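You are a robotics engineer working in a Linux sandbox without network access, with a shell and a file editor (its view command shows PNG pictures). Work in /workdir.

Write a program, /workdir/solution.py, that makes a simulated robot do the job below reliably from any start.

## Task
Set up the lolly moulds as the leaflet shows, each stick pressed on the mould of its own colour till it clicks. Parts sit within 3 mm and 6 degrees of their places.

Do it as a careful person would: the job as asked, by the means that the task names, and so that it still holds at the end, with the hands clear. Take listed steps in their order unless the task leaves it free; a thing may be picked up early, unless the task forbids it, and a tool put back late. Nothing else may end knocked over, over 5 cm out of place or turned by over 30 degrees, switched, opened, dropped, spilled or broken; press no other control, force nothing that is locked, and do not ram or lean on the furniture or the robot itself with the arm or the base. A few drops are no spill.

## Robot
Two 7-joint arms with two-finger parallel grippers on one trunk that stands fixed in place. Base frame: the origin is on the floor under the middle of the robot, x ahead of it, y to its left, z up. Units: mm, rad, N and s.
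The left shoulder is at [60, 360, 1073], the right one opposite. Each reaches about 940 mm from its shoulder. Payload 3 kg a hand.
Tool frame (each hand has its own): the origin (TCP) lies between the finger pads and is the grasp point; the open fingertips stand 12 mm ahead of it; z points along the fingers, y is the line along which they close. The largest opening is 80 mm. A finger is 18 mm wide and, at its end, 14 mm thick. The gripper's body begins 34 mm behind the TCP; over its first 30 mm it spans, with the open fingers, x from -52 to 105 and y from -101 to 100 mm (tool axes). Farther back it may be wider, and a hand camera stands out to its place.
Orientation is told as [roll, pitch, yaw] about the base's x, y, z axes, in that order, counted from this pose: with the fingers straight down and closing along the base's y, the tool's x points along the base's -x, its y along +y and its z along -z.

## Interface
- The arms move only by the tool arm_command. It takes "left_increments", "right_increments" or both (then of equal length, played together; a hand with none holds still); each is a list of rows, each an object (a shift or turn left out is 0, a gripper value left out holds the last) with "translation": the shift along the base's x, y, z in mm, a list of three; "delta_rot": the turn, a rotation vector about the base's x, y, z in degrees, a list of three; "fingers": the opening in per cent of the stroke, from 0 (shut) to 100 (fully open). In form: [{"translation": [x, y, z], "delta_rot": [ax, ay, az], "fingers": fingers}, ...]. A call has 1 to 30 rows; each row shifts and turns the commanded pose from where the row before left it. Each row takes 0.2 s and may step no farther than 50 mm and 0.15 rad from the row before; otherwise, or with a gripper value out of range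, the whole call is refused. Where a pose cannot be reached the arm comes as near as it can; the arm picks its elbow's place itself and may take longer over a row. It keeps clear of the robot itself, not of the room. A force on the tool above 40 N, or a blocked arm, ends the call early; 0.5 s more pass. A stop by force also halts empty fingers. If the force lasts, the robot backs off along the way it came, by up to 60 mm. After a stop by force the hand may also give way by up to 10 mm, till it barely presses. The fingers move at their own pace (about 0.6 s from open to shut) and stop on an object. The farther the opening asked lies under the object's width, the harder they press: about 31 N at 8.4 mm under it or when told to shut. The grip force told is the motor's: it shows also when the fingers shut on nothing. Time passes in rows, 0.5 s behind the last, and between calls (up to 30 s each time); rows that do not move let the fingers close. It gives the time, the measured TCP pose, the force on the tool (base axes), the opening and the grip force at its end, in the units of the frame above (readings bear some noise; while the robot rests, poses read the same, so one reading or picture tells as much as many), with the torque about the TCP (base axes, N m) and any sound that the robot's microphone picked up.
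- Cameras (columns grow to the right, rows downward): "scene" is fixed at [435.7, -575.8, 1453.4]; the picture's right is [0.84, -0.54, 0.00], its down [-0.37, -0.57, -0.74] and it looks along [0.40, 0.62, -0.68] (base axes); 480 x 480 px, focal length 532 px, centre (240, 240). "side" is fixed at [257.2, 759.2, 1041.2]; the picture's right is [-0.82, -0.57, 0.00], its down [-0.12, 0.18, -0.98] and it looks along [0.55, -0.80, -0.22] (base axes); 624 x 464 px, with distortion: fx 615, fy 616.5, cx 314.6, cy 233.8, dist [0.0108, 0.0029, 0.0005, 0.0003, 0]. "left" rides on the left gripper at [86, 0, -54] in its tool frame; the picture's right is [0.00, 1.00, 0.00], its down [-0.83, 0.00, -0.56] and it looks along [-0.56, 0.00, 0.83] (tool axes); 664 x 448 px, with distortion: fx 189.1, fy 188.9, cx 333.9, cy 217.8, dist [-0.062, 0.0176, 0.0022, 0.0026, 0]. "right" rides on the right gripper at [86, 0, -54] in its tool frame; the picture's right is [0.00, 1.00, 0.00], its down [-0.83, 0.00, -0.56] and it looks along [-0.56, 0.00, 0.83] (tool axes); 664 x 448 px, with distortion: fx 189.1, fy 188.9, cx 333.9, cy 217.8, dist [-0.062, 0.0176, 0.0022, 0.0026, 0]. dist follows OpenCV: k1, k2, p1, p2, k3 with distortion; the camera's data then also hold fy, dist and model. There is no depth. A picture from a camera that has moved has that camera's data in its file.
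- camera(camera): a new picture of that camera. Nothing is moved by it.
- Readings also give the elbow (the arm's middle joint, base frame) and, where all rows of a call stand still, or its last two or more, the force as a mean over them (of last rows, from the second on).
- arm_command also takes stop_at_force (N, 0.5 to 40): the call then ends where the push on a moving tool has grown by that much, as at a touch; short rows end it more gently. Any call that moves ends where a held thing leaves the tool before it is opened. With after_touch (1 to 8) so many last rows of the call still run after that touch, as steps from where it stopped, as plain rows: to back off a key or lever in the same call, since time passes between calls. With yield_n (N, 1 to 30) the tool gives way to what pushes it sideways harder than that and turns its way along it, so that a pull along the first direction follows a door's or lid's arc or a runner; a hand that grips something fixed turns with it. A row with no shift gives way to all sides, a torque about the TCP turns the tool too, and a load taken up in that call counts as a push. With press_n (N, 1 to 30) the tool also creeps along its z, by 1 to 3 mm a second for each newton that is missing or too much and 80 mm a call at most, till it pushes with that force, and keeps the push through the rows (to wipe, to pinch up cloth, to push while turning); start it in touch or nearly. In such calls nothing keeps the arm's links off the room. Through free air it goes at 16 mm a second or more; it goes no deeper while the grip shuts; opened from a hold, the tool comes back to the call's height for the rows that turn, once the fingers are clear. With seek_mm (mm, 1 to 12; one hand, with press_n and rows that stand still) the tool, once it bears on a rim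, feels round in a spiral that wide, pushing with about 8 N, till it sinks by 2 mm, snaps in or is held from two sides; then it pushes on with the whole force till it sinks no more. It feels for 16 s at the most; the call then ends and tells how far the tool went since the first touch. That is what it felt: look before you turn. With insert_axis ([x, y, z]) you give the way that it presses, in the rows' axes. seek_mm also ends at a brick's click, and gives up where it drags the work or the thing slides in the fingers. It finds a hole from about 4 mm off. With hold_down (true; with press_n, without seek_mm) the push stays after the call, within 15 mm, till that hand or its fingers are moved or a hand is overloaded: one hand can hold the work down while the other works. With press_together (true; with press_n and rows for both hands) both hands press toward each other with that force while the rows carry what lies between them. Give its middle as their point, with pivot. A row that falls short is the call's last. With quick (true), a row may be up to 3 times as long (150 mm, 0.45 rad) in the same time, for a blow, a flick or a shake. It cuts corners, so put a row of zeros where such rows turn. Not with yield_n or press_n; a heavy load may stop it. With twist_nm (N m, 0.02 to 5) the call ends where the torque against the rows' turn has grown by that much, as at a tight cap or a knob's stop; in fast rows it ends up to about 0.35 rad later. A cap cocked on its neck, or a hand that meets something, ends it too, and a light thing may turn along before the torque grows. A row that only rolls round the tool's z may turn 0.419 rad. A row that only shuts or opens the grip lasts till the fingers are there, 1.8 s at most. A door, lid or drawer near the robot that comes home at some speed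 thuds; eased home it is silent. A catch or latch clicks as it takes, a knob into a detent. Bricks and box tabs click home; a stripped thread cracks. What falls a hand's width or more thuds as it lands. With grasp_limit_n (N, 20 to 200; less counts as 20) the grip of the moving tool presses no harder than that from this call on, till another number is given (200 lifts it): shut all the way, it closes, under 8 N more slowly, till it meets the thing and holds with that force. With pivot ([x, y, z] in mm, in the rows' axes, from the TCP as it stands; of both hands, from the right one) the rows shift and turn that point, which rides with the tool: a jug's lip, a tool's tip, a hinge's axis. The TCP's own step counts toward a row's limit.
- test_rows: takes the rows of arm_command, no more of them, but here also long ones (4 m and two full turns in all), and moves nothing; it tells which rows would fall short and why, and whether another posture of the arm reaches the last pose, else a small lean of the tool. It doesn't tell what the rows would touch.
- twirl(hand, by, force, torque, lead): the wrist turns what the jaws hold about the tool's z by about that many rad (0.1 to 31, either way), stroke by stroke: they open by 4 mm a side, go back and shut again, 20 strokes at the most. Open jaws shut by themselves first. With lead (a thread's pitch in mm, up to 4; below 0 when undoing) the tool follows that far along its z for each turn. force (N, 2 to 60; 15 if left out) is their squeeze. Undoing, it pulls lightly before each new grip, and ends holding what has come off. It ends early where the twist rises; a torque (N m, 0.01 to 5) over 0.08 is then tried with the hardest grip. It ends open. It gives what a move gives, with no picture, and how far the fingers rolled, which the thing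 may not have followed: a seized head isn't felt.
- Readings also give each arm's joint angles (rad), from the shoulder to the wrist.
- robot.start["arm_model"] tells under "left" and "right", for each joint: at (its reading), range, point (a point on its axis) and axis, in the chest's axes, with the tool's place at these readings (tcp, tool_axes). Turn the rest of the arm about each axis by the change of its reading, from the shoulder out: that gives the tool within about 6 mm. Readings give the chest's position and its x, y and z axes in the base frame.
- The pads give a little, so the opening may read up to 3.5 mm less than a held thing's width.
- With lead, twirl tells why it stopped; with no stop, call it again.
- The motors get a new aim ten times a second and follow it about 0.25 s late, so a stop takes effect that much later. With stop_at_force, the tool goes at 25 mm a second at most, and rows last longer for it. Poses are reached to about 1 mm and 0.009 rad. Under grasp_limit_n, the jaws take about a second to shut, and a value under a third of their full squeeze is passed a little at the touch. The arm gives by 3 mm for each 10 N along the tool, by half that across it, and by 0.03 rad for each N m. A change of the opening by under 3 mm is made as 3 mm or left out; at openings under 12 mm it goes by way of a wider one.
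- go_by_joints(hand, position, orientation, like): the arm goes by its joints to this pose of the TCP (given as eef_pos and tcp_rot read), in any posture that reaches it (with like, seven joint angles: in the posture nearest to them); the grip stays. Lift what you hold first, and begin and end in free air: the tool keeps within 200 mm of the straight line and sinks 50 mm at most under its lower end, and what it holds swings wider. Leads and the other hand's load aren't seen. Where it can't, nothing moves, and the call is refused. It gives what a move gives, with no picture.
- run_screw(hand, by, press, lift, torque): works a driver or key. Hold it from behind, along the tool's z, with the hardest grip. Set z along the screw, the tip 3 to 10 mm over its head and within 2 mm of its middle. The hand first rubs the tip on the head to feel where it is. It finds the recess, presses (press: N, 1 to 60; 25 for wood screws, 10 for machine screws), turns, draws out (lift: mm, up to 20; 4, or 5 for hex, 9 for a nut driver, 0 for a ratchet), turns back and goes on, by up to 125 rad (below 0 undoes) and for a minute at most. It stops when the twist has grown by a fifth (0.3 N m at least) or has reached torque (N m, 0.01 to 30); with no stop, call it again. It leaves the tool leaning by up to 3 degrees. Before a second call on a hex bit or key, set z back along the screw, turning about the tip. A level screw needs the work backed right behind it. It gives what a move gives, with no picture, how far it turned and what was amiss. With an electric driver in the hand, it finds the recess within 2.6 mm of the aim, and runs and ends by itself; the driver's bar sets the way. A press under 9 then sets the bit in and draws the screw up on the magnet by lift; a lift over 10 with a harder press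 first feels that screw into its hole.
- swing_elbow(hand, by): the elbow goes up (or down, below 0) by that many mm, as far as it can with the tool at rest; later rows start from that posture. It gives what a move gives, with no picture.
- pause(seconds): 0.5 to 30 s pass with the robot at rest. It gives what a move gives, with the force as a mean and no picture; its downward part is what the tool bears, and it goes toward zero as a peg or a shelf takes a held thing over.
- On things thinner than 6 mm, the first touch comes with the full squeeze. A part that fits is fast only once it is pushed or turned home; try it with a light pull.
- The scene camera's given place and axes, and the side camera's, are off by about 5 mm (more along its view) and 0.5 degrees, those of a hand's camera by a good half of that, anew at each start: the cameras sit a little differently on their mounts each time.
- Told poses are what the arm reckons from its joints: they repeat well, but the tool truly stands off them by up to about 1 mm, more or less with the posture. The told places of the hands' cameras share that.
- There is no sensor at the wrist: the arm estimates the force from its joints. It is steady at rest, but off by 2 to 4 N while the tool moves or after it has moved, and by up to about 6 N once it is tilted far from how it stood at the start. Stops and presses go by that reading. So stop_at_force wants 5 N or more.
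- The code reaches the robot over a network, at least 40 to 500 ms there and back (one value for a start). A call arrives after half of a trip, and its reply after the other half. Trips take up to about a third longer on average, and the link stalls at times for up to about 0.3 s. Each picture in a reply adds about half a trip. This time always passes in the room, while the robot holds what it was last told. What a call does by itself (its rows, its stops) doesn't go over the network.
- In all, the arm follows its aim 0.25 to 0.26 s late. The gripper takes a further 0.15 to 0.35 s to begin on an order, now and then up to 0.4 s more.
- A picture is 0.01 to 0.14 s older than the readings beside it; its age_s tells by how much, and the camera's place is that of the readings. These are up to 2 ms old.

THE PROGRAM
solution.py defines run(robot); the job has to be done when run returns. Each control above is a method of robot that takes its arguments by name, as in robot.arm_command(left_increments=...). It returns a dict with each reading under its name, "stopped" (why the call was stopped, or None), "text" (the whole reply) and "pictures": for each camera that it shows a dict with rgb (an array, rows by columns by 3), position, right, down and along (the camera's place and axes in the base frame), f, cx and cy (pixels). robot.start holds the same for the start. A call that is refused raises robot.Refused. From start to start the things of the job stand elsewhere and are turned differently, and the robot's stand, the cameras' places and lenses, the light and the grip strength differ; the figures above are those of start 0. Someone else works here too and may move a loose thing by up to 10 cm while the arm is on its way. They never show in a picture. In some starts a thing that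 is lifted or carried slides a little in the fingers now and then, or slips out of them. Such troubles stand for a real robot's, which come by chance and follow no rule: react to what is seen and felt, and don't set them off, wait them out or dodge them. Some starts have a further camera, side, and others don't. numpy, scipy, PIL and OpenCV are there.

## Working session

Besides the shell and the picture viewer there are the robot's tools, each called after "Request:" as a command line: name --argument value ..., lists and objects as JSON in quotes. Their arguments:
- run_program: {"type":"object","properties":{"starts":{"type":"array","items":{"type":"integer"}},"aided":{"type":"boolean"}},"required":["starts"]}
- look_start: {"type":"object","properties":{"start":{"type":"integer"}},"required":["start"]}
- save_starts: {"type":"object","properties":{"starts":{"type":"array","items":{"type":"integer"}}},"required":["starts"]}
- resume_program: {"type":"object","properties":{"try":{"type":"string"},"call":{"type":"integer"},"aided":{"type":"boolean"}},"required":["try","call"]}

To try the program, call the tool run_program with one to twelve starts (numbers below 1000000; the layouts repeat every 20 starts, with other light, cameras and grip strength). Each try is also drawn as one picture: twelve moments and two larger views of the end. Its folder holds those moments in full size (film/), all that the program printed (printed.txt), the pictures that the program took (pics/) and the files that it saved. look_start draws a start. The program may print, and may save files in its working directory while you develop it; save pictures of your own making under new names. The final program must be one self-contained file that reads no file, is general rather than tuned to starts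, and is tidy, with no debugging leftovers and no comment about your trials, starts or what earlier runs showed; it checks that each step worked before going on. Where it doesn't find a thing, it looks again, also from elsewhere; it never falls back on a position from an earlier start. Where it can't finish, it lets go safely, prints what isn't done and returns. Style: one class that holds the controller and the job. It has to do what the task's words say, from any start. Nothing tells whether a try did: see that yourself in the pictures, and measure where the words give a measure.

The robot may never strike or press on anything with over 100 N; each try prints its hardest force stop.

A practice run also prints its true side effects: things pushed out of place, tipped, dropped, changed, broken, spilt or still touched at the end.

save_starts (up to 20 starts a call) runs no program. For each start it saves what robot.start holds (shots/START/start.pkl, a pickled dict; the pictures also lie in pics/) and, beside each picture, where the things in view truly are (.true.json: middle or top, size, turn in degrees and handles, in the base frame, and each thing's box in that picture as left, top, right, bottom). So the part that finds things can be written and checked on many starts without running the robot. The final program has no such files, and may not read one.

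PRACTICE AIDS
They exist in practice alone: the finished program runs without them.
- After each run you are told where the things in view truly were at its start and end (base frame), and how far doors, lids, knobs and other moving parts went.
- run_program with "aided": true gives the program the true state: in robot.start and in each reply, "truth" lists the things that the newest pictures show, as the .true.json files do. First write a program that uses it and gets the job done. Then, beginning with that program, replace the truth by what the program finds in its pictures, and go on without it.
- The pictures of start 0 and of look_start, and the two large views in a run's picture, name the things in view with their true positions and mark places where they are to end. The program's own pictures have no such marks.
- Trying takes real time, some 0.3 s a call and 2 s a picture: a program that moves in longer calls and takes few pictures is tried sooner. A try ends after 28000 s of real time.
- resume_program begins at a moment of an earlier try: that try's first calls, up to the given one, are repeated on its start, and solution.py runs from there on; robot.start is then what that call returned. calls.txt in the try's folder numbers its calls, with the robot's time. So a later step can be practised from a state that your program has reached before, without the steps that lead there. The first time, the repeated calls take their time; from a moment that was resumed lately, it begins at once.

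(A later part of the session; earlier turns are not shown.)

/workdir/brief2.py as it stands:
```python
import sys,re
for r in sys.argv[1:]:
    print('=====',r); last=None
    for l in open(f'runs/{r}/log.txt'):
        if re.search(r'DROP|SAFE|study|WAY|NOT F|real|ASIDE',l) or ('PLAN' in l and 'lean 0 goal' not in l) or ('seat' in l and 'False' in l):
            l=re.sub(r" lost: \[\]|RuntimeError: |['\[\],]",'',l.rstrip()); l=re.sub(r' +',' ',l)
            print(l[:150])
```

Request:
run_program --starts '[9,11,13,14,15,16,17]' --aided true

```text
start 9: the program ran to its end; ended at 804 s after 543 calls; force stops 0; side effects: none; picture: runs/022_start9/film.png
truly, at the start (base frame, mm): holed lolly plate middle [685.0, 313.0, 744.0], turned -90.0 degrees; red lolly mould middle [867.0, 363.0, 763.0], turned -90.0 degrees; yellow lolly mould middle [867.0, 223.0, 763.0], turned -90.0 degrees; green lolly mould middle [797.0, 363.0, 763.0], turned -90.0 degrees; blue lolly mould middle [867.0, 293.0, 763.0], turned -90.0 degrees; orange lolly mould middle [797.0, 293.0, 763.0], turned -90.0 degrees; purple lolly mould middle [797.0, 223.0, 763.0], turned -90.0 degrees; red lolly stick middle [796.0, -247.0, 775.0], turned -90.0 degrees; yellow lolly stick middle [714.0, -319.0, 775.0], turned -90.0 degrees; green lolly stick middle [796.0, -319.0, 775.0], turned -90.0 degrees; blue lolly stick middle [714.0, -175.0, 775.0], turned -90.0 degrees; orange lolly stick middle [796.0, -175.0, 775.0], turned -90.0 degrees; purple lolly stick middle [714.0, -247.0, 775.0], turned -90.0 degrees
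truly, at the end (base frame, mm): holed lolly plate middle [785.0, 33.0, 780.0], turned -90.0 degrees; red lolly mould middle [749.0, 96.0, 771.0], turned -131.0 degrees; yellow lolly mould middle [748.0, 33.0, 771.0], turned -115.0 degrees; green lolly mould middle [748.0, -29.0, 771.0], turned -99.0 degrees; blue lolly mould middle [821.0, 97.0, 771.0], turned -30.0 degrees; orange lolly mould middle [821.0, 34.0, 771.0], turned -116.0 degrees; purple lolly mould middle [821.0, -31.0, 771.0], turned -133.0 degrees; red lolly stick middle [749.0, 96.0, 800.0], turned -84.0 degrees; yellow lolly stick middle [748.0, 33.0, 799.0], turned -68.0 degrees; green lolly stick middle [733.0, -104.0, 760.0], turned -24.0 degrees; blue lolly stick middle [821.0, 97.0, 800.0], turned -69.0 degrees; orange lolly stick middle [821.0, 34.0, 800.0], turned -64.0 degrees; purple lolly stick middle [821.0, -31.0, 800.0], turned 145.0 degrees
Trouble: the plate left the fingers.
Trouble: the blue mould left the fingers.
Trouble: the yellow mould left the fingers.
Trouble: the purple stick left the fingers.
Trouble: the green stick left the fingers.
Not done: green stick

start 11: the program ran to its end; ended at 911 s after 560 calls; force stops 0; side effects: none; picture: runs/022_start11/film.png
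truly, at the start (base frame, mm): holed lolly plate middle [685.0, 313.0, 744.0], turned -90.0 degrees; red lolly mould middle [867.0, 363.0, 763.0], turned -90.0 degrees; yellow lolly mould middle [867.0, 223.0, 763.0], turned -90.0 degrees; green lolly mould middle [797.0, 363.0, 763.0], turned -90.0 degrees; blue lolly mould middle [867.0, 293.0, 763.0], turned -90.0 degrees; orange lolly mould middle [797.0, 293.0, 763.0], turned -90.0 degrees; purple lolly mould middle [797.0, 223.0, 763.0], turned -90.0 degrees; red lolly stick middle [796.0, -247.0, 775.0], turned -90.0 degrees; yellow lolly stick middle [714.0, -319.0, 775.0], turned -90.0 degrees; green lolly stick middle [796.0, -319.0, 775.0], turned -90.0 degrees; blue lolly stick middle [714.0, -175.0, 775.0], turned -90.0 degrees; orange lolly stick middle [796.0, -175.0, 775.0], turned -90.0 degrees; purple lolly stick middle [714.0, -247.0, 775.0], turned -90.0 degrees; fridge door middle [463.0, 894.0, 933.0], turned to 0.0 degrees (shut 0.0, open 120.0); lolly board middle [755.0, 43.0, 750.0], turned -90.0 degrees; lolly stand middle [777.0, 33.0, 755.0], turned -90.0 degrees
truly, at the end (base frame, mm): holed lolly plate middle [786.0, 33.0, 780.0], turned -90.0 degrees; red lolly mould middle [749.0, 96.0, 771.0], turned -138.0 degrees; yellow lolly mould middle [750.0, 34.0, 771.0], turned -117.0 degrees; green lolly mould middle [750.0, -29.0, 771.0], turned -93.0 degrees; blue lolly mould middle [822.0, 97.0, 771.0], turned 49.0 degrees; orange lolly mould middle [822.0, 34.0, 771.0], turned -112.0 degrees; purple lolly mould middle [822.0, -30.0, 771.0], turned 92.0 degrees; red lolly stick middle [749.0, 96.0, 800.0], turned -85.0 degrees; yellow lolly stick middle [750.0, 34.0, 800.0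], turned -61.0 degrees; green lolly stick middle [750.0, -29.0, 799.0], turned -65.0 degrees; blue lolly stick middle [822.0, 97.0, 800.0], turned -6.0 degrees; orange lolly stick middle [848.0, -107.0, 753.0], turned -73.0 degrees; purple lolly stick middle [822.0, -30.0, 801.0], turned -82.0 degrees
truly, parts that move: fridge door turns from 0 (shut) to 120 (open) degrees: 0 at the start, 0 to 0 on the way, 0 at the end
Trouble: the purple mould left the fingers.
Trouble: the left hand fell short of its aim.
Trouble: the blue mould left the fingers.
Trouble: the orange stick left the fingers.
Trouble: the blue stick left the fingers.
Not done: orange stick

start 13: the program ran to its end; ended at 818 s after 547 calls; force stops 0; side effects: none; picture: runs/022_start13/film.png
truly, at the start (base frame, mm): holed lolly plate middle [685.0, 313.0, 744.0], turned -90.0 degrees; red lolly mould middle [867.0, 363.0, 763.0], turned -90.0 degrees; yellow lolly mould middle [867.0, 223.0, 763.0], turned -90.0 degrees; green lolly mould middle [797.0, 363.0, 763.0], turned -90.0 degrees; blue lolly mould middle [867.0, 293.0, 763.0], turned -90.0 degrees; orange lolly mould middle [797.0, 293.0, 763.0], turned -90.0 degrees; purple lolly mould middle [797.0, 223.0, 763.0], turned -90.0 degrees; red lolly stick middle [796.0, -247.0, 775.0], turned -90.0 degrees; yellow lolly stick middle [714.0, -319.0, 775.0], turned -90.0 degrees; green lolly stick middle [796.0, -319.0, 775.0], turned -90.0 degrees; blue lolly stick middle [714.0, -175.0, 775.0], turned -90.0 degrees; orange lolly stick middle [796.0, -175.0, 775.0], turned -90.0 degrees; purple lolly stick middle [714.0, -247.0, 775.0], turned -90.0 degrees; lolly board middle [755.0, 43.0, 750.0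], turned -90.0 degrees; lolly stand middle [777.0, 33.0, 755.0], turned -90.0 degrees
truly, at the end (base frame, mm): holed lolly plate middle [785.0, 33.0, 780.0], turned -90.0 degrees; red lolly mould middle [748.0, 97.0, 771.0], turned -133.0 degrees; yellow lolly mould middle [748.0, 34.0, 771.0], turned -150.0 degrees; green lolly mould middle [749.0, -29.0, 771.0], turned -102.0 degrees; blue lolly mould middle [820.0, 96.0, 771.0], turned -90.0 degrees; orange lolly mould middle [820.0, 34.0, 771.0], turned -152.0 degrees; purple lolly mould middle [969.0, 57.0, 737.0], turned -95.0 degrees; red lolly stick middle [748.0, 97.0, 800.0], turned -63.0 degrees; yellow lolly stick middle [748.0, 34.0, 800.0], turned -61.0 degrees; green lolly stick middle [749.0, -29.0, 801.0], turned -23.0 degrees; blue lolly stick middle [820.0, 96.0, 800.0], turned -56.0 degrees; orange lolly stick middle [820.0, 34.0, 800.0], turned 88.0 degrees; purple lolly stick middle [714.0, -247.0, 775.0], turned -90.0 degrees
Trouble: the purple mould left the fingers.
Trouble: the yellow mould left the fingers.
Trouble: the orange stick left the fingers.
Trouble: the hand met something on its way to the orange stick.
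Trouble: the green stick left the fingers.
Not done: purple mould, purple stick

start 14: the program ran to its end; ended at 1403 s after 814 calls; force stops 0; side effects: none; picture: runs/022_start14/film.png
truly, at the start (base frame, mm): holed lolly plate middle [685.0, 313.0, 744.0], turned -90.0 degrees; red lolly mould middle [867.0, 363.0, 763.0], turned -90.0 degrees; yellow lolly mould middle [867.0, 223.0, 763.0], turned -90.0 degrees; green lolly mould middle [797.0, 363.0, 763.0], turned -90.0 degrees; blue lolly mould middle [867.0, 293.0, 763.0], turned -90.0 degrees; orange lolly mould middle [797.0, 293.0, 763.0], turned -90.0 degrees; purple lolly mould middle [797.0, 223.0, 763.0], turned -90.0 degrees; red lolly stick middle [796.0, -247.0, 775.0], turned -90.0 degrees; yellow lolly stick middle [714.0, -319.0, 775.0], turned -90.0 degrees; green lolly stick middle [796.0, -319.0, 775.0], turned -90.0 degrees; blue lolly stick middle [714.0, -175.0, 775.0], turned -90.0 degrees; orange lolly stick middle [796.0, -175.0, 775.0], turned -90.0 degrees; purple lolly stick middle [714.0, -247.0, 775.0], turned -90.0 degrees; lolly stand middle [777.0, 33.0, 755.0], turned -90.0 degrees; lolly board middle [755.0, 43.0, 750.0], turned -90.0 degrees
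truly, at the end (base frame, mm): holed lolly plate middle [785.0, 33.0, 780.0], turned -90.0 degrees; red lolly mould middle [749.0, 97.0, 771.0], turned -128.0 degrees; yellow lolly mould middle [749.0, 33.0, 771.0], turned -112.0 degrees; green lolly mould middle [750.0, -29.0, 771.0], turned -97.0 degrees; blue lolly mould middle [821.0, 97.0, 771.0], turned -131.0 degrees; orange lolly mould middle [699.0, 236.0, 763.0], turned -77.0 degrees; purple lolly mould middle [822.0, -29.0, 771.0], turned -158.0 degrees; red lolly stick middle [749.0, 97.0, 800.0], turned -71.0 degrees; yellow lolly stick middle [749.0, 33.0, 800.0], turned -61.0 degrees; green lolly stick middle [750.0, -29.0, 800.0], turned -68.0 degrees; blue lolly stick middle [821.0, 97.0, 800.0], turned -74.0 degrees; orange lolly stick middle [796.0, -175.0, 775.0], turned -90.0 degrees; purple lolly stick middle [822.0, -29.0, 800.0], turned 34.0 degrees
Trouble: the orange mould left the fingers.
Trouble: the red mould left the fingers.
Trouble: the purple stick left the fingers.
Trouble: the fingers did not close well on the purple stick.
Not done: orange mould, orange stick

start 15: the program ran to its end; ended at 1035 s after 594 calls; force stops 0; side effects: paleta stick yellow on the floor; picture: runs/022_start15/film.png
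truly, at the start (base frame, mm): holed lolly plate middle [685.0, 313.0, 744.0], turned -90.0 degrees; red lolly mould middle [867.0, 363.0, 763.0], turned -90.0 degrees; yellow lolly mould middle [867.0, 223.0, 763.0], turned -90.0 degrees; green lolly mould middle [797.0, 363.0, 763.0], turned -90.0 degrees; blue lolly mould middle [867.0, 293.0, 763.0], turned -90.0 degrees; orange lolly mould middle [797.0, 293.0, 763.0], turned -90.0 degrees; purple lolly mould middle [797.0, 223.0, 763.0], turned -90.0 degrees; red lolly stick middle [796.0, -247.0, 775.0], turned -90.0 degrees; yellow lolly stick middle [714.0, -319.0, 775.0], turned -90.0 degrees; green lolly stick middle [796.0, -319.0, 775.0], turned -90.0 degrees; blue lolly stick middle [714.0, -175.0, 775.0], turned -90.0 degrees; orange lolly stick middle [796.0, -175.0, 775.0], turned -90.0 degrees; purple lolly stick middle [714.0, -247.0, 775.0], turned -90.0 degrees; fridge door middle [463.0, 894.0, 933.0], turned to 0.0 degrees (shut 0.0, open 120.0); lolly board middle [755.0, 43.0, 750.0], turned -90.0 degrees; lolly stand middle [777.0, 33.0, 755.0], turned -90.0 degrees
truly, at the end (base frame, mm): holed lolly plate middle [785.0, 33.0, 780.0], turned -90.0 degrees; red lolly mould middle [749.0, 96.0, 771.0], turned -137.0 degrees; yellow lolly mould middle [749.0, 33.0, 771.0], turned -114.0 degrees; green lolly mould middle [749.0, -31.0, 771.0], turned -91.0 degrees; blue lolly mould middle [822.0, 97.0, 771.0], turned -90.0 degrees; orange lolly mould middle [821.0, 34.0, 771.0], turned -159.0 degrees; purple lolly mould middle [820.0, -30.0, 771.0], turned -156.0 degrees; red lolly stick middle [749.0, 96.0, 800.0], turned -56.0 degrees; yellow lolly stick middle [591.0, -351.0,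 17.0], turned 0.0 degrees; green lolly stick middle [749.0, -31.0, 800.0], turned -69.0 degrees; blue lolly stick middle [822.0, 97.0, 800.0], turned -76.0 degrees; orange lolly stick middle [844.0, -98.0, 753.0], turned -70.0 degrees; purple lolly stick middle [820.0, -30.0, 800.0], turned -56.0 degrees
truly, parts that move: fridge door turns from 0 (shut) to 120 (open) degrees: 0 at the start, 0 to 0 on the way, 0 at the end
Trouble: the plate left the fingers.
Trouble: the yellow mould left the fingers.
Trouble: the red mould left the fingers.
Trouble: the orange stick left the fingers.
Trouble: the yellow stick left the fingers.
Not done: orange stick, yellow stick

start 16: the program ran to its end; ended at 1176 s after 728 calls; force stops 0; side effects: none; picture: runs/022_start16/film.png
truly, at the start (base frame, mm): holed lolly plate middle [685.0, 313.0, 744.0], turned -90.0 degrees; red lolly mould middle [867.0, 363.0, 763.0], turned -90.0 degrees; yellow lolly mould middle [867.0, 223.0, 763.0], turned -90.0 degrees; green lolly mould middle [797.0, 363.0, 763.0], turned -90.0 degrees; blue lolly mould middle [867.0, 293.0, 763.0], turned -90.0 degrees; orange lolly mould middle [797.0, 293.0, 763.0], turned -90.0 degrees; purple lolly mould middle [797.0, 223.0, 763.0], turned -90.0 degrees; red lolly stick middle [796.0, -247.0, 775.0], turned -90.0 degrees; yellow lolly stick middle [714.0, -319.0, 775.0], turned -90.0 degrees; green lolly stick middle [796.0, -319.0, 775.0], turned -90.0 degrees; blue lolly stick middle [714.0, -175.0, 775.0], turned -90.0 degrees; orange lolly stick middle [796.0, -175.0, 775.0], turned -90.0 degrees; purple lolly stick middle [714.0, -247.0, 775.0], turned -90.0 degrees; lolly board middle [755.0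, 43.0, 750.0], turned -90.0 degrees; lolly stand middle [777.0, 33.0, 755.0], turned -90.0 degrees
truly, at the end (base frame, mm): holed lolly plate middle [785.0, 32.0, 780.0], turned -90.0 degrees; red lolly mould middle [749.0, 96.0, 771.0], turned -144.0 degrees; yellow lolly mould middle [749.0, 33.0, 771.0], turned -114.0 degrees; green lolly mould middle [750.0, -31.0, 771.0], turned -86.0 degrees; blue lolly mould middle [821.0, 95.0, 771.0], turned -120.0 degrees; orange lolly mould middle [821.0, 33.0, 771.0], turned -158.0 degrees; purple lolly mould middle [820.0, -31.0, 771.0], turned -155.0 degrees; red lolly stick middle [749.0, 96.0, 800.0], turned -65.0 degrees; yellow lolly stick middle [749.0, 33.0, 800.0], turned -62.0 degrees; green lolly stick middle [750.0, -31.0, 800.0], turned 44.0 degrees; blue lolly stick middle [821.0, 95.0, 800.0], turned -72.0 degrees; orange lolly stick middle [821.0, 33.0, 800.0], turned -59.0 degrees; purple lolly stick middle [821.0, -31.0, 800.0], turned 13.0 degrees
Trouble: the blue mould left the fingers.
Trouble: the red mould left the fingers.
Trouble: the purple stick left the fingers.
Trouble: the green stick left the fingers.
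Trouble: the hand met something on its way to the green stick.
Trouble: the hand met something on its way to the green stick.
Trouble: the hand met something on its way to the green stick.
Trouble: the green stick left the fingers.
Trouble: the hand met something on its way to the green stick.
Trouble: the hand met something on its way to the green stick.
Trouble: the hand met something on its way to the green stick.
Trouble: the fingers did not close well on the green stick.
Done: the plate, six moulds and six sticks are in place.

start 17: the program ran to its end; ended at 1678 s after 898 calls; force stops 1, the hardest at 40 N; side effects: paleta stick red on the floor; paleta stick red is still touched; picture: runs/022_start17/film.png
truly, at the start (base frame, mm): holed lolly plate middle [685.0, 313.0, 744.0], turned -90.0 degrees; red lolly mould middle [867.0, 363.0, 763.0], turned -90.0 degrees; yellow lolly mould middle [867.0, 223.0, 763.0], turned -90.0 degrees; green lolly mould middle [797.0, 363.0, 763.0], turned -90.0 degrees; blue lolly mould middle [867.0, 293.0, 763.0], turned -90.0 degrees; orange lolly mould middle [797.0, 293.0, 763.0], turned -90.0 degrees; purple lolly mould middle [797.0, 223.0, 763.0], turned -90.0 degrees; red lolly stick middle [796.0, -247.0, 775.0], turned -90.0 degrees; yellow lolly stick middle [714.0, -319.0, 775.0], turned -90.0 degrees; green lolly stick middle [796.0, -319.0, 775.0], turned -90.0 degrees; blue lolly stick middle [714.0, -175.0, 775.0], turned -90.0 degrees; orange lolly stick middle [796.0, -175.0, 775.0], turned -90.0 degrees; purple lolly stick middle [714.0, -247.0, 775.0], turned -90.0 degrees; lolly board middle [755.0, 43.0, 750.0], turned -90.0 degrees
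truly, at the end (base frame, mm): holed lolly plate middle [786.0, 33.0, 780.0], turned -90.0 degrees; red lolly mould middle [750.0, 97.0, 771.0], turned 125.0 degrees; yellow lolly mould middle [750.0, 33.0, 771.0], turned -104.0 degrees; green lolly mould middle [750.0, -30.0, 771.0], turned -91.0 degrees; blue lolly mould middle [821.0, 97.0, 771.0], turned -103.0 degrees; orange lolly mould middle [822.0, 33.0, 771.0], turned -148.0 degrees; purple lolly mould middle [822.0, -29.0, 771.0], turned -148.0 degrees; red lolly stick middle [61.0, -159.0, 69.0], turned -77.0 degrees; yellow lolly stick middle [750.0, 33.0, 801.0], turned -60.0 degrees; green lolly stick middle [750.0, -30.0, 819.0], turned -157.0 degrees; blue lolly stick middle [821.0, 97.0, 800.0], turned -64.0 degrees; orange lolly stick middle [822.0, 33.0, 800.0], turned -79.0 degrees; purple lolly stick middle [822.0, -29.0, 800.0], turned -65.0 degrees
Trouble: the yellow mould left the fingers.
Trouble: the red mould left the fingers.
Trouble: the green stick left the fingers.
Trouble: the hand met something on its way to the green stick.
Trouble: the red stick left the fingers.
Trouble: the green stick is caught.
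Trouble: the hand met something on its way to the green stick.
Trouble: the right hand was stopped: stopped in row 1 (right hand): the force on the tool passed its limit at 40 N (the readings are from after the stop); the commanded pose is now the measured one.
Trouble: the hand met something on its way to the green stick.
Trouble: the hand met something on its way to the green stick.
Trouble: the hand met something on its way to the green stick.
Trouble: the hand met something on its way to the green stick.
Trouble: the hand met something on its way to the green stick.
Trouble: the fingers did not close well on the green stick.
Trouble: the hand met something on its way to the green stick.
Not done: green stick, red stick
```

```bash
cd /workdir; cp v/final_021.py solution.py; grep -c DROP runs/022*/log.txt; grep real runs/022*/log.txt
```

```text
runs/022_start11/log.txt:4
runs/022_start13/log.txt:4
runs/022_start14/log.txt:3
runs/022_start15/log.txt:5
runs/022_start16/log.txt:4
runs/022_start17/log.txt:4
runs/022_start9/log.txt:5
runs/022_start11/log.txt:[911] real 1083 pics 176
runs/022_start13/log.txt:[818] real 1030 pics 168
runs/022_start14/log.txt:[1403] real 1564 pics 263
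runs/022_start15/log.txt:[1035] real 1163 pics 199
runs/022_start16/log.txt:[1176] real 1367 pics 236
runs/022_start17/log.txt:[1678] real 2010 pics 304
runs/022_start9/log.txt:[804] real 977 pics 169
```

```bash
cd /workdir; cmp solution.py v/final_021.py && echo "final build in place"; python brief2.py 022_start9 022_start11 022_start13 022_start15 | grep -v "SAFE\|NoneType" | awk '!s[substr($0,index($0," "),40)]++' | cut -c1-125
```

```text
final build in place
===== 022_start9
123 DROP plate 8
166 study 27 True plate -0.4 1.3 -0.4 lean 5.0/5 yaw 0.0 s1.00/663
166 PLAN plate 654. 17. 734. lean 5 goal left 23 0 22 open 66 roll -154 tilt 27 0.8s
254 DROP blue mould 5
292 study 58 True blue mould -0.3 1.4 0.1 lean 0.0/0 s0.98/249
354 DROP yellow mould 0
392 study 82 True yellow mould -0.5 1.1 0.1 lean 0.0/0 s0.99/247
457 DROP purple stick 18
498 study 106 True purple stick 1. 0. 1.2 lean 116.0/115 s0.93/222
498 PLAN purple stick 715. -101. 752. lean 116 goal right 90 0 0 endwise open 28 roll -97 tilt 28 5.9s
515 ASIDE 642. 131. 771. 42. -10. 0. -74.
540 study 114 True purple stick -0.6 1.3 -0.9 lean 115.0/115 s0.97/240
554 PLAN purple stick 646. 149. 750. lean 115 goal right 22 8 -60 open 34 roll -153 tilt 55 16.5s
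566 ASIDE 816. -37. 851. 40. -45. 0. -18.
593 study 122 True purple stick -0.5 -0.7 -0.6 lean 0.0/1 s0.99/101
688 DROP green stick 6
727 study 151 True green stick 0.7 0.3 0.8 lean 38.4/39 s0.92/159
727 PLAN green stick 733. -107. 765. lean 38 NONE 1.6s
784 WAY green stick 0.4s
804 real 977 pics 169
===== 022_start11
157 DROP purple mould 2
197 study 34 True purple mould 0.8 0.2 -0.4 lean 85.4/85 s0.97/218
197 PLAN purple mould 784. 178. 744. lean 85 goal left 57 8 -36 open 52 roll -176 tilt 49 2.8s
247 study 41 True purple mould 0.8 0.3 -0.4 lean 85.6/85 s0.95/220
296 DROP blue mould 1
337 study 60 True blue mould 0.8 0.6 0.3 lean 84.1/85 s0.98/183
337 PLAN blue mould 848. 268. 744. lean 84 goal left 45 8 84 open 46 roll -70 tilt 10 3.1s
352 ASIDE 678. 304. 762. 11. 6. -0. 25.
380 study 68 True blue mould -0.2 -0. -0.5 lean 85.0/85 s0.84/240
380 PLAN blue mould 720. 321. 744. lean 85 goal left 57 0 -36 open 52 roll -152 tilt 49 1.0s
567 DROP orange stick 14
610 study 120 True orange stick 0.4 -0.6 0.7 lean 116.1/116 s0.94/186
610 PLAN orange stick 851. -105. 751. lean 116 NONE 0.9s
633 DROP blue stick 3
675 study 130 True blue stick -0.2 0.1 0.3 lean 115.0/115 s0.94/211
675 PLAN blue stick 745. -101. 751. lean 115 goal right 90 -20 0 endwise open 28 roll -80 tilt 5 5.7s
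693 ASIDE 644. 130. 771. 43. -9. 0. -74.
720 study 138 True blue stick 0.8 0.6 -0.5 lean 115.7/115 s0.97/242
720 PLAN orange stick 851. -104. 751. lean 116 NONE 0.9s
720 PLAN blue stick 647. 141. 750. lean 116 goal left 22 8 -68 open 34 roll -139 tilt 48 12.6s
745 ASIDE 821. 103. 850. -68. -5. 0. -67.
773 study 146 True blue stick 1.5 0.3 0.1 lean 0.0/1 s1.00/100
800 WAY orange stick 0.3s
833 WAY orange stick 0.4s
890 PLAN orange stick 850. -104. 751. lean 116 NONE 0.9s
911 real 1083 pics 176
===== 022_start13
146 DROP purple mould 9
188 study 34 True purple mould 0.3 -0.5 -0.7 lean 85.4/85 s0.91/254
188 PLAN purple mould 1002. 57. 734. lean 85 NONE 0.9s
238 WAY purple mould 0.2s
272 DROP yellow mould 1
309 study 65 True yellow mould 0. -1.2 0.2 lean 0.0/0 s1.00/242
309 WAY purple mould 0.3s
376 DROP orange stick 9
416 study 89 True orange stick -0.4 0.1 0.9 lean 115.1/115 s0.92/236
416 PLAN orange stick 730. -99. 752. lean 115 goal right 90 0 0 endwise open 28 roll -74 tilt 26 5.4s
432 ASIDE 643. 134. 771. 40. -11. 0. -73.
456 study 97 True orange stick 0.3 -0.5 -0.3 lean 115.0/115 s0.96/247
456 WAY purple mould 0.5s
456 PLAN orange stick 646. 144. 751. lean 115 goal left 22 8 84 open 34 roll 41 tilt 31 13.5s
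473 ASIDE 808. 29. 857. 15. -82. 0. -147.
500 study 105 True orange stick -1.5 -2.1 11.9 lean 163.6/1 s0.81/80
500 PLAN orange stick 820. 32. 808. lean 164 goal left -26 4 -132 open 18 roll -199 tilt 54 20.4s
563 study 113 True orange stick -0.6 -0.5 0.5 lean 0.0/0 s1.00/111
644 DROP green stick 5
682 study 137 True green stick -1. -0.7 0.8 lean 44.8/45 s0.93/179
682 PLAN green stick 748. -101. 762. lean 45 goal right 22 8 -52 open 34 roll -64 tilt 7 11.2s
701 ASIDE 749. -35. 852. 48. 20. -0. -87.
724 study 145 True green stick -1.5 0.5 -0.9 lean 0.0/1 s0.98/102
818 real 1030 pics 168
===== 022_start15
127 DROP plate 4
164 study 27 True plate 1.5 -0.6 0.8 lean 24.1/24 yaw 0.2 s0.98/646
164 PLAN plate 680. 172. 758. lean 24 goal left 23 0 22 open 66 roll -163 tilt 46 0.7s
303 DROP yellow mould 5
343 study 72 True yellow mould 0.6 -0. 0.3 lean 0.0/0 s1.00/205
383 DROP red mould 9
423 study 89 True red mould 1.1 -0.4 0.7 lean 19.2/19 s0.95/189
423 PLAN red mould 751. 105. 743. lean 19 goal left 57 0 22 open 52 roll -201 tilt 18 2.7s
534 study 113 True orange stick -0.1 -0.5 0.5 lean 117.0/115 s0.88/185
534 PLAN orange stick 848. -97. 751. lean 117 NONE 0.9s
570 PLAN orange stick 849. -96. 751. lean 117 NONE 1.0s
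613 DROP yellow stick 11
788 NOT FOUND yellow stick
964 study 185 False yellow stick 375.6 -66.5 800. lean 19.6/66 s0.00/159 lost: yellow stick
1015 PLAN orange stick 848. -96. 751. lean 117 NONE 0.9s
1035 real 1163 pics 199
```

```bash
cd /workdir && python brief2.py 022_start14 022_start16 022_start17 | grep -v "NoneType" | sed 's/SAFE the hand met something on its way.*/MET/; s/green stick/gs/; s/orange mould/om/; s/purple stick/ps/' | cut -c1-100
```

```text
===== 022_start14
222 study 39 True om 0.2 -0.1 0.1 lean 0.0/0 s1.00/281
267 ASIDE 700. 310. 787. -1. -15. 0. -178.
286 study 54 True om 0.8 -0.3 0.4 lean 0.0/0 s1.00/278
306 ASIDE 699. 310. 787. -1. -15. 0. -178.
325 study 62 True om 0.3 -0.2 0.3 lean 0.0/0 s1.00/279
344 ASIDE 700. 310. 786. -1. -15. 0. -178.
363 study 70 True om 0.2 -0.7 0.5 lean 0.0/0 s1.00/282
383 ASIDE 700. 310. 788. -0. -22. 0. -176.
402 study 78 True om 0.6 -0.3 0.3 lean 0.0/0 s1.00/278
423 ASIDE 701. 310. 787. -0. -22. 0. -175.
442 study 86 True om 0.5 -0.6 0.2 lean 0.0/0 s1.00/279
462 ASIDE 700. 310. 787. -0. -22. 0. -176.
482 study 94 True om 0.6 -0.9 0.3 lean 0.0/0 s1.00/277
503 ASIDE 700. 310. 786. -0. -22. 0. -175.
522 study 102 True om 0.3 0.2 0.2 lean 0.0/0 s1.00/282
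543 ASIDE 700. 310. 788. -0. -22. 0. -176.
562 study 110 True om 0.8 -0.2 0.4 lean 0.0/0 s1.00/278
582 ASIDE 700. 310. 787. -0. -15. 0. -177.
601 study 118 True om 1.1 -0.5 0.1 lean 0.0/0 s0.99/279
622 ASIDE 700. 310. 787. -2. -22. 0. -180.
641 study 126 True om 0.8 -0.5 0.4 lean 0.0/0 s1.00/281
663 ASIDE 700. 310. 787. -1. -22. 0. -180.
682 study 134 True om 1. 0.2 0.4 lean 0.0/0 s1.00/277
701 DROP om 4
708 SAFE the om left the fingers
743 study 144 True om 0.6 -0.3 -0.2 lean 85.1/85 s0.96/224
743 PLAN om 741. 167. 744. lean 85 goal left 57 0 -36 open 52 roll -169 tilt 49 5.7s
766 ASIDE 701. 235. 788. -15. 33. 0. -144.
791 study 152 True om 1.1 -0.5 0.2 lean 0.0/0 s1.00/278
866 DROP red mould 8
873 SAFE the red mould left the fingers
910 study 176 True red mould 0.9 -0.1 0.2 lean 45.8/46 s0.96/210
910 PLAN red mould 744. 103. 764. lean 46 goal left 20 8 -52 open 42 roll -25 tilt 6 13.1s
932 ASIDE 834. 248. 752. -8. -33. 0. -179.
957 study 184 True red mould 0.8 -0.3 -0.6 lean 84.8/85 s0.97/203
957 PLAN red mould 856. 249. 743. lean 85 goal left 57 8 -52 open 52 roll -174 tilt 35 2.6s
1019 DROP ps 18
1028 SAFE the ps left the fingers
1064 study 201 True ps 0. -1.1 0.4 lean 115.2/115 s0.95/210
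1064 PLAN ps 741. -108. 751. lean 115 goal right 90 0 0 endwise open 28 roll -69 tilt 28 4.8s
1082 ASIDE 643. 135. 770. 38. -12. 0. -73.
1110 study 209 True ps 0.4 -0.6 -0.1 lean 114.9/115 s0.97/248
1110 PLAN ps 647. 146. 751. lean 115 goal left 22 8 84 open 34 roll 39 tilt 31 10.7s
1129 ASIDE 814. -30. 857. 9. -83. 0. -146.
1159 study 217 True ps -1.2 0.5 13.3 lean 171.7/1 s0.86/87
1159 PLAN ps 821. -30. 810. lean 172 goal left -26 0 -132 open 18 roll -178 tilt 56 16.3s
1189 SAFE the fingers did not close well on the ps
1229 study 226 True ps -1.8 -1.3 -0.5 lean 0.0/0 s1.00/96
1403 real 1564 pics 263
===== 022_start16
197 DROP blue mould 4
203 SAFE the blue mould left the fingers
235 study 48 True blue mould -0.5 -0.2 -0. lean 0.0/0 s0.99/266
317 DROP red mould 3
322 SAFE the red mould left the fingers
354 study 79 True red mould 0. 0.5 -0.1 lean 0.0/0 s0.98/209
396 DROP ps 18
403 SAFE the ps left the fingers
437 study 96 True ps 0.3 -0.3 0. lean 0.0/1 s0.88/136
534 DROP gs 5
540 SAFE the gs left the fingers
573 study 127 True gs -0.2 0.5 0.5 lean 116.6/115 s0.93/199
573 PLAN gs 811. -105. 751. lean 117 goal right -90 36 0 endwise open 28 roll -84 tilt 11 2.7s
585 MET
620 study 135 True gs 0.4 0.4 0.4 lean 116.5/115 s0.91/199
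673 PLAN gs 811. -105. 751. lean 116 goal right 90 -36 0 endwise open 28 roll 103 tilt 21 3.6s
689 MET
730 study 157 True gs 0.3 0.5 0.2 lean 116.4/115 s0.93/203
730 PLAN gs 811. -105. 751. lean 116 goal right 90 -36 0 endwise open 28 roll 91 tilt 10 2.7s
740 MET
780 study 165 True gs 0.3 0.6 0.7 lean 116.4/115 s0.92/199
780 PLAN gs 811. -105. 751. lean 116 goal right -90 36 20 endwise open 28 roll -57 tilt 17 2.9s
793 SAFE the gs left the fingers
830 study 174 True gs 0.4 0.8 0.4 lean 116.6/115 s0.88/192
830 PLAN gs 825. -105. 751. lean 117 goal right -90 36 0 endwise open 28 roll -58 tilt 14 2.8s
842 MET
877 study 182 True gs 0.1 0.7 0.3 lean 116.7/115 s0.87/190
877 PLAN gs 825. -105. 751. lean 117 goal right -90 36 0 endwise open 28 roll -57 tilt 16 2.6s
888 MET
924 study 190 True gs 0.9 1. 0.4 lean 116.9/115 s0.95/189
924 PLAN gs 824. -105. 751. lean 117 goal right -90 36 -20 endwise open 28 roll -84 tilt 9 2.6s
936 MET
971 study 198 True gs 0.3 -0.1 0.3 lean 116.9/115 s0.91/195
971 PLAN gs 824. -105. 751. lean 117 goal right -90 36 20 endwise open 28 roll -35 tilt 17 2.5s
985 SAFE the fingers did not close well on the gs
1022 study 207 True gs 0.4 0.7 -0.3 lean 115.0/115 s0.92/207
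1022 PLAN gs 841. -110. 751. lean 115 goal right 90 -20 0 endwise open 28 roll -202 tilt 17 2.1s
1039 ASIDE 643. 135. 772. 37. -11. 0. -72.
1068 study 215 True gs -0.1 0.1 -1.1 lean 114.8/115 s0.96/246
1068 PLAN gs 644. 149. 750. lean 115 goal left 22 8 84 open 34 roll 40 tilt 31 10.9s
1082 PLAN gs 650. 150. 750. lean 115 goal left 22 8 84 open 34 roll 40 tilt 31 11.3s
1090 PLAN gs 645. 149. 750. lean 114 goal left 22 8 84 open 34 roll 40 tilt 30 11.3s
1105 ASIDE 737. -32. 850. 9. -83. 0. -144.
1133 study 227 True gs 2.8 -0.1 -0.7 lean 0.0/0 s1.00/93
1176 real 1367 pics 236
===== 022_start17
270 DROP yellow mould 2
275 SAFE the yellow mould left the fingers
309 study 65 True yellow mould 0.3 0.2 0.3 lean 0.0/0 s0.98/242
351 DROP red mould 2
356 SAFE the red mould left the fingers
389 study 82 True red mould 0. 0.5 -0.6 lean 84.3/85 s0.98/187
389 PLAN red mould 843. 326. 743. lean 84 goal left 57 4 52 open 52 roll -83 tilt 32 1.8s
404 ASIDE 817. 324. 790. 4. -52. 0. -174.
426 study 90 True red mould -0.1 -0.1 0.4 lean 0.0/0 s0.96/226
560 DROP gs 27
570 SAFE the gs left the fingers
606 study 128 True gs 0.3 0.6 0.2 lean 117.5/116 s0.89/168
606 PLAN gs 814. -112. 751. lean 118 goal right -90 36 20 endwise open 28 roll -78 tilt 8 2.6s
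617 MET
653 study 136 True gs -0.1 0.6 -0.1 lean 117.4/116 s0.87/169
697 DROP red stick 9
704 SAFE the red stick left the fingers
872 NOT FOUND red stick
1043 NOT FOUND red stick
1043 PLAN gs 814. -112. 751. lean 117 goal right 90 -36 20 endwise open 28 roll 110 tilt 14 2.4s
1057 SAFE the gs is caught
1103 study 211 True gs 0. -0.3 -0.2 lean 116.9/115 s0.91/196 lost: red stick
1103 PLAN gs 818. -105. 751. lean 117 goal right -90 36 20 endwise open 28 roll -46 tilt 12 3.4s
1114 MET
1152 study 219 True gs 0.6 -0.2 -0.1 lean 117.1/115 s0.92/200 lost: red stick
1152 PLAN gs 818. -105. 751. lean 117 goal right 90 -36 -20 endwise open 28 roll 82 tilt 10 2.8s
1162 SAFE timeError: the right hand was stopped: stopped in row 1 (right hand): the force on the too
1203 study 227 True gs 0.2 -0.2 0.1 lean 116.6/115 s0.88/203 lost: red stick
1203 PLAN gs 819. -103. 751. lean 117 goal right -90 36 0 endwise open 28 roll -82 tilt 15 4.1s
1216 MET
1251 study 235 True gs 0.2 -0. 0.1 lean 116.4/115 s0.90/202 lost: red stick
1251 PLAN gs 819. -103. 751. lean 116 goal right 90 -36 0 endwise open 28 roll 106 tilt 23 2.6s
1262 MET
1304 study 243 True gs -0.1 -0.1 0.5 lean 117.0/115 s0.86/205 lost: red stick
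1304 PLAN gs 819. -103. 751. lean 117 goal right -90 36 20 endwise open 28 roll -53 tilt 17 3.0s
1316 MET
1353 study 251 True gs 0.1 -0.2 0.5 lean 116.6/115 s0.88/205 lost: red stick
1353 PLAN gs 819. -103. 751. lean 117 goal right -90 36 0 endwise open 28 roll -82 tilt 9 2.8s
1365 MET
1401 study 259 True gs 0.2 -0.2 0.3 lean 116.8/115 s0.89/206 lost: red stick
1401 PLAN gs 819. -103. 751. lean 117 goal right 90 -36 0 endwise open 28 roll 110 tilt 22 2.9s
1412 MET
1453 study 267 True gs 0.5 0. 0.3 lean 117.0/115 s0.88/203 lost: red stick
1453 PLAN gs 818. -103. 751. lean 117 goal right -90 36 20 endwise open 28 roll -50 tilt 15 2.7s
1468 SAFE the fingers did not close well on the gs
1505 study 276 True gs 0.1 0.5 -0.3 lean 116.8/115 s0.89/187 lost: red stick
1505 PLAN gs 822. -97. 750. lean 117 goal right -90 36 0 endwise open 28 roll -54 tilt 17 3.0s
1517 MET
1554 study 284 True gs 0.6 0.4 0.4 lean 116.7/115 s0.89/187 lost: red stick
1554 PLAN gs 821. -97. 751. lean 117 goal right 90 -20 -20 endwise open 28 roll 110 tilt 30 3.2s
1569 ASIDE 641. 130. 772. 44. -9. 0. -75.
1601 study 292 True gs -0.2 -0. -0.7 lean 115.5/115 s0.96/244 lost: red stick
1601 PLAN gs 646. 147. 750. lean 115 goal left 22 8 -60 open 34 roll -139 tilt 55 11.6s
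1623 ASIDE 746. -26. 850. -50. -34. 0. -27.
1651 study 300 True gs -0.5 -0.6 -0.2 lean 0.0/1 s0.99/100 lost: red stick
1678 real 2010 pics 304
```

```bash
cd /workdir && cmp solution.py v/final_021.py && echo same && wc -l src/*.py solution.py && diff -r src v/src_021 && echo srcsame; ls runs | tail -30
```

```text
same
   256 src/a_head.py
   163 src/b_arm.py
   208 src/c_vision.py
   316 src/d_search.py
   518 src/e_job.py
  1461 solution.py
  2922 total
srcsame
019_start10
020_start100
020_start101
020_start102
020_start103
020_start113
020_start114
020_start115
020_start116
020_start117
020_start118
020_start119
020_start124
021_start2001
021_start2002
021_start2005
021_start2006
021_start2007
021_start2008
021_start2009
021_start2010
021_start2014
021_start2015
022_start11
022_start13
022_start14
022_start15
022_start16
022_start17
022_start9
```

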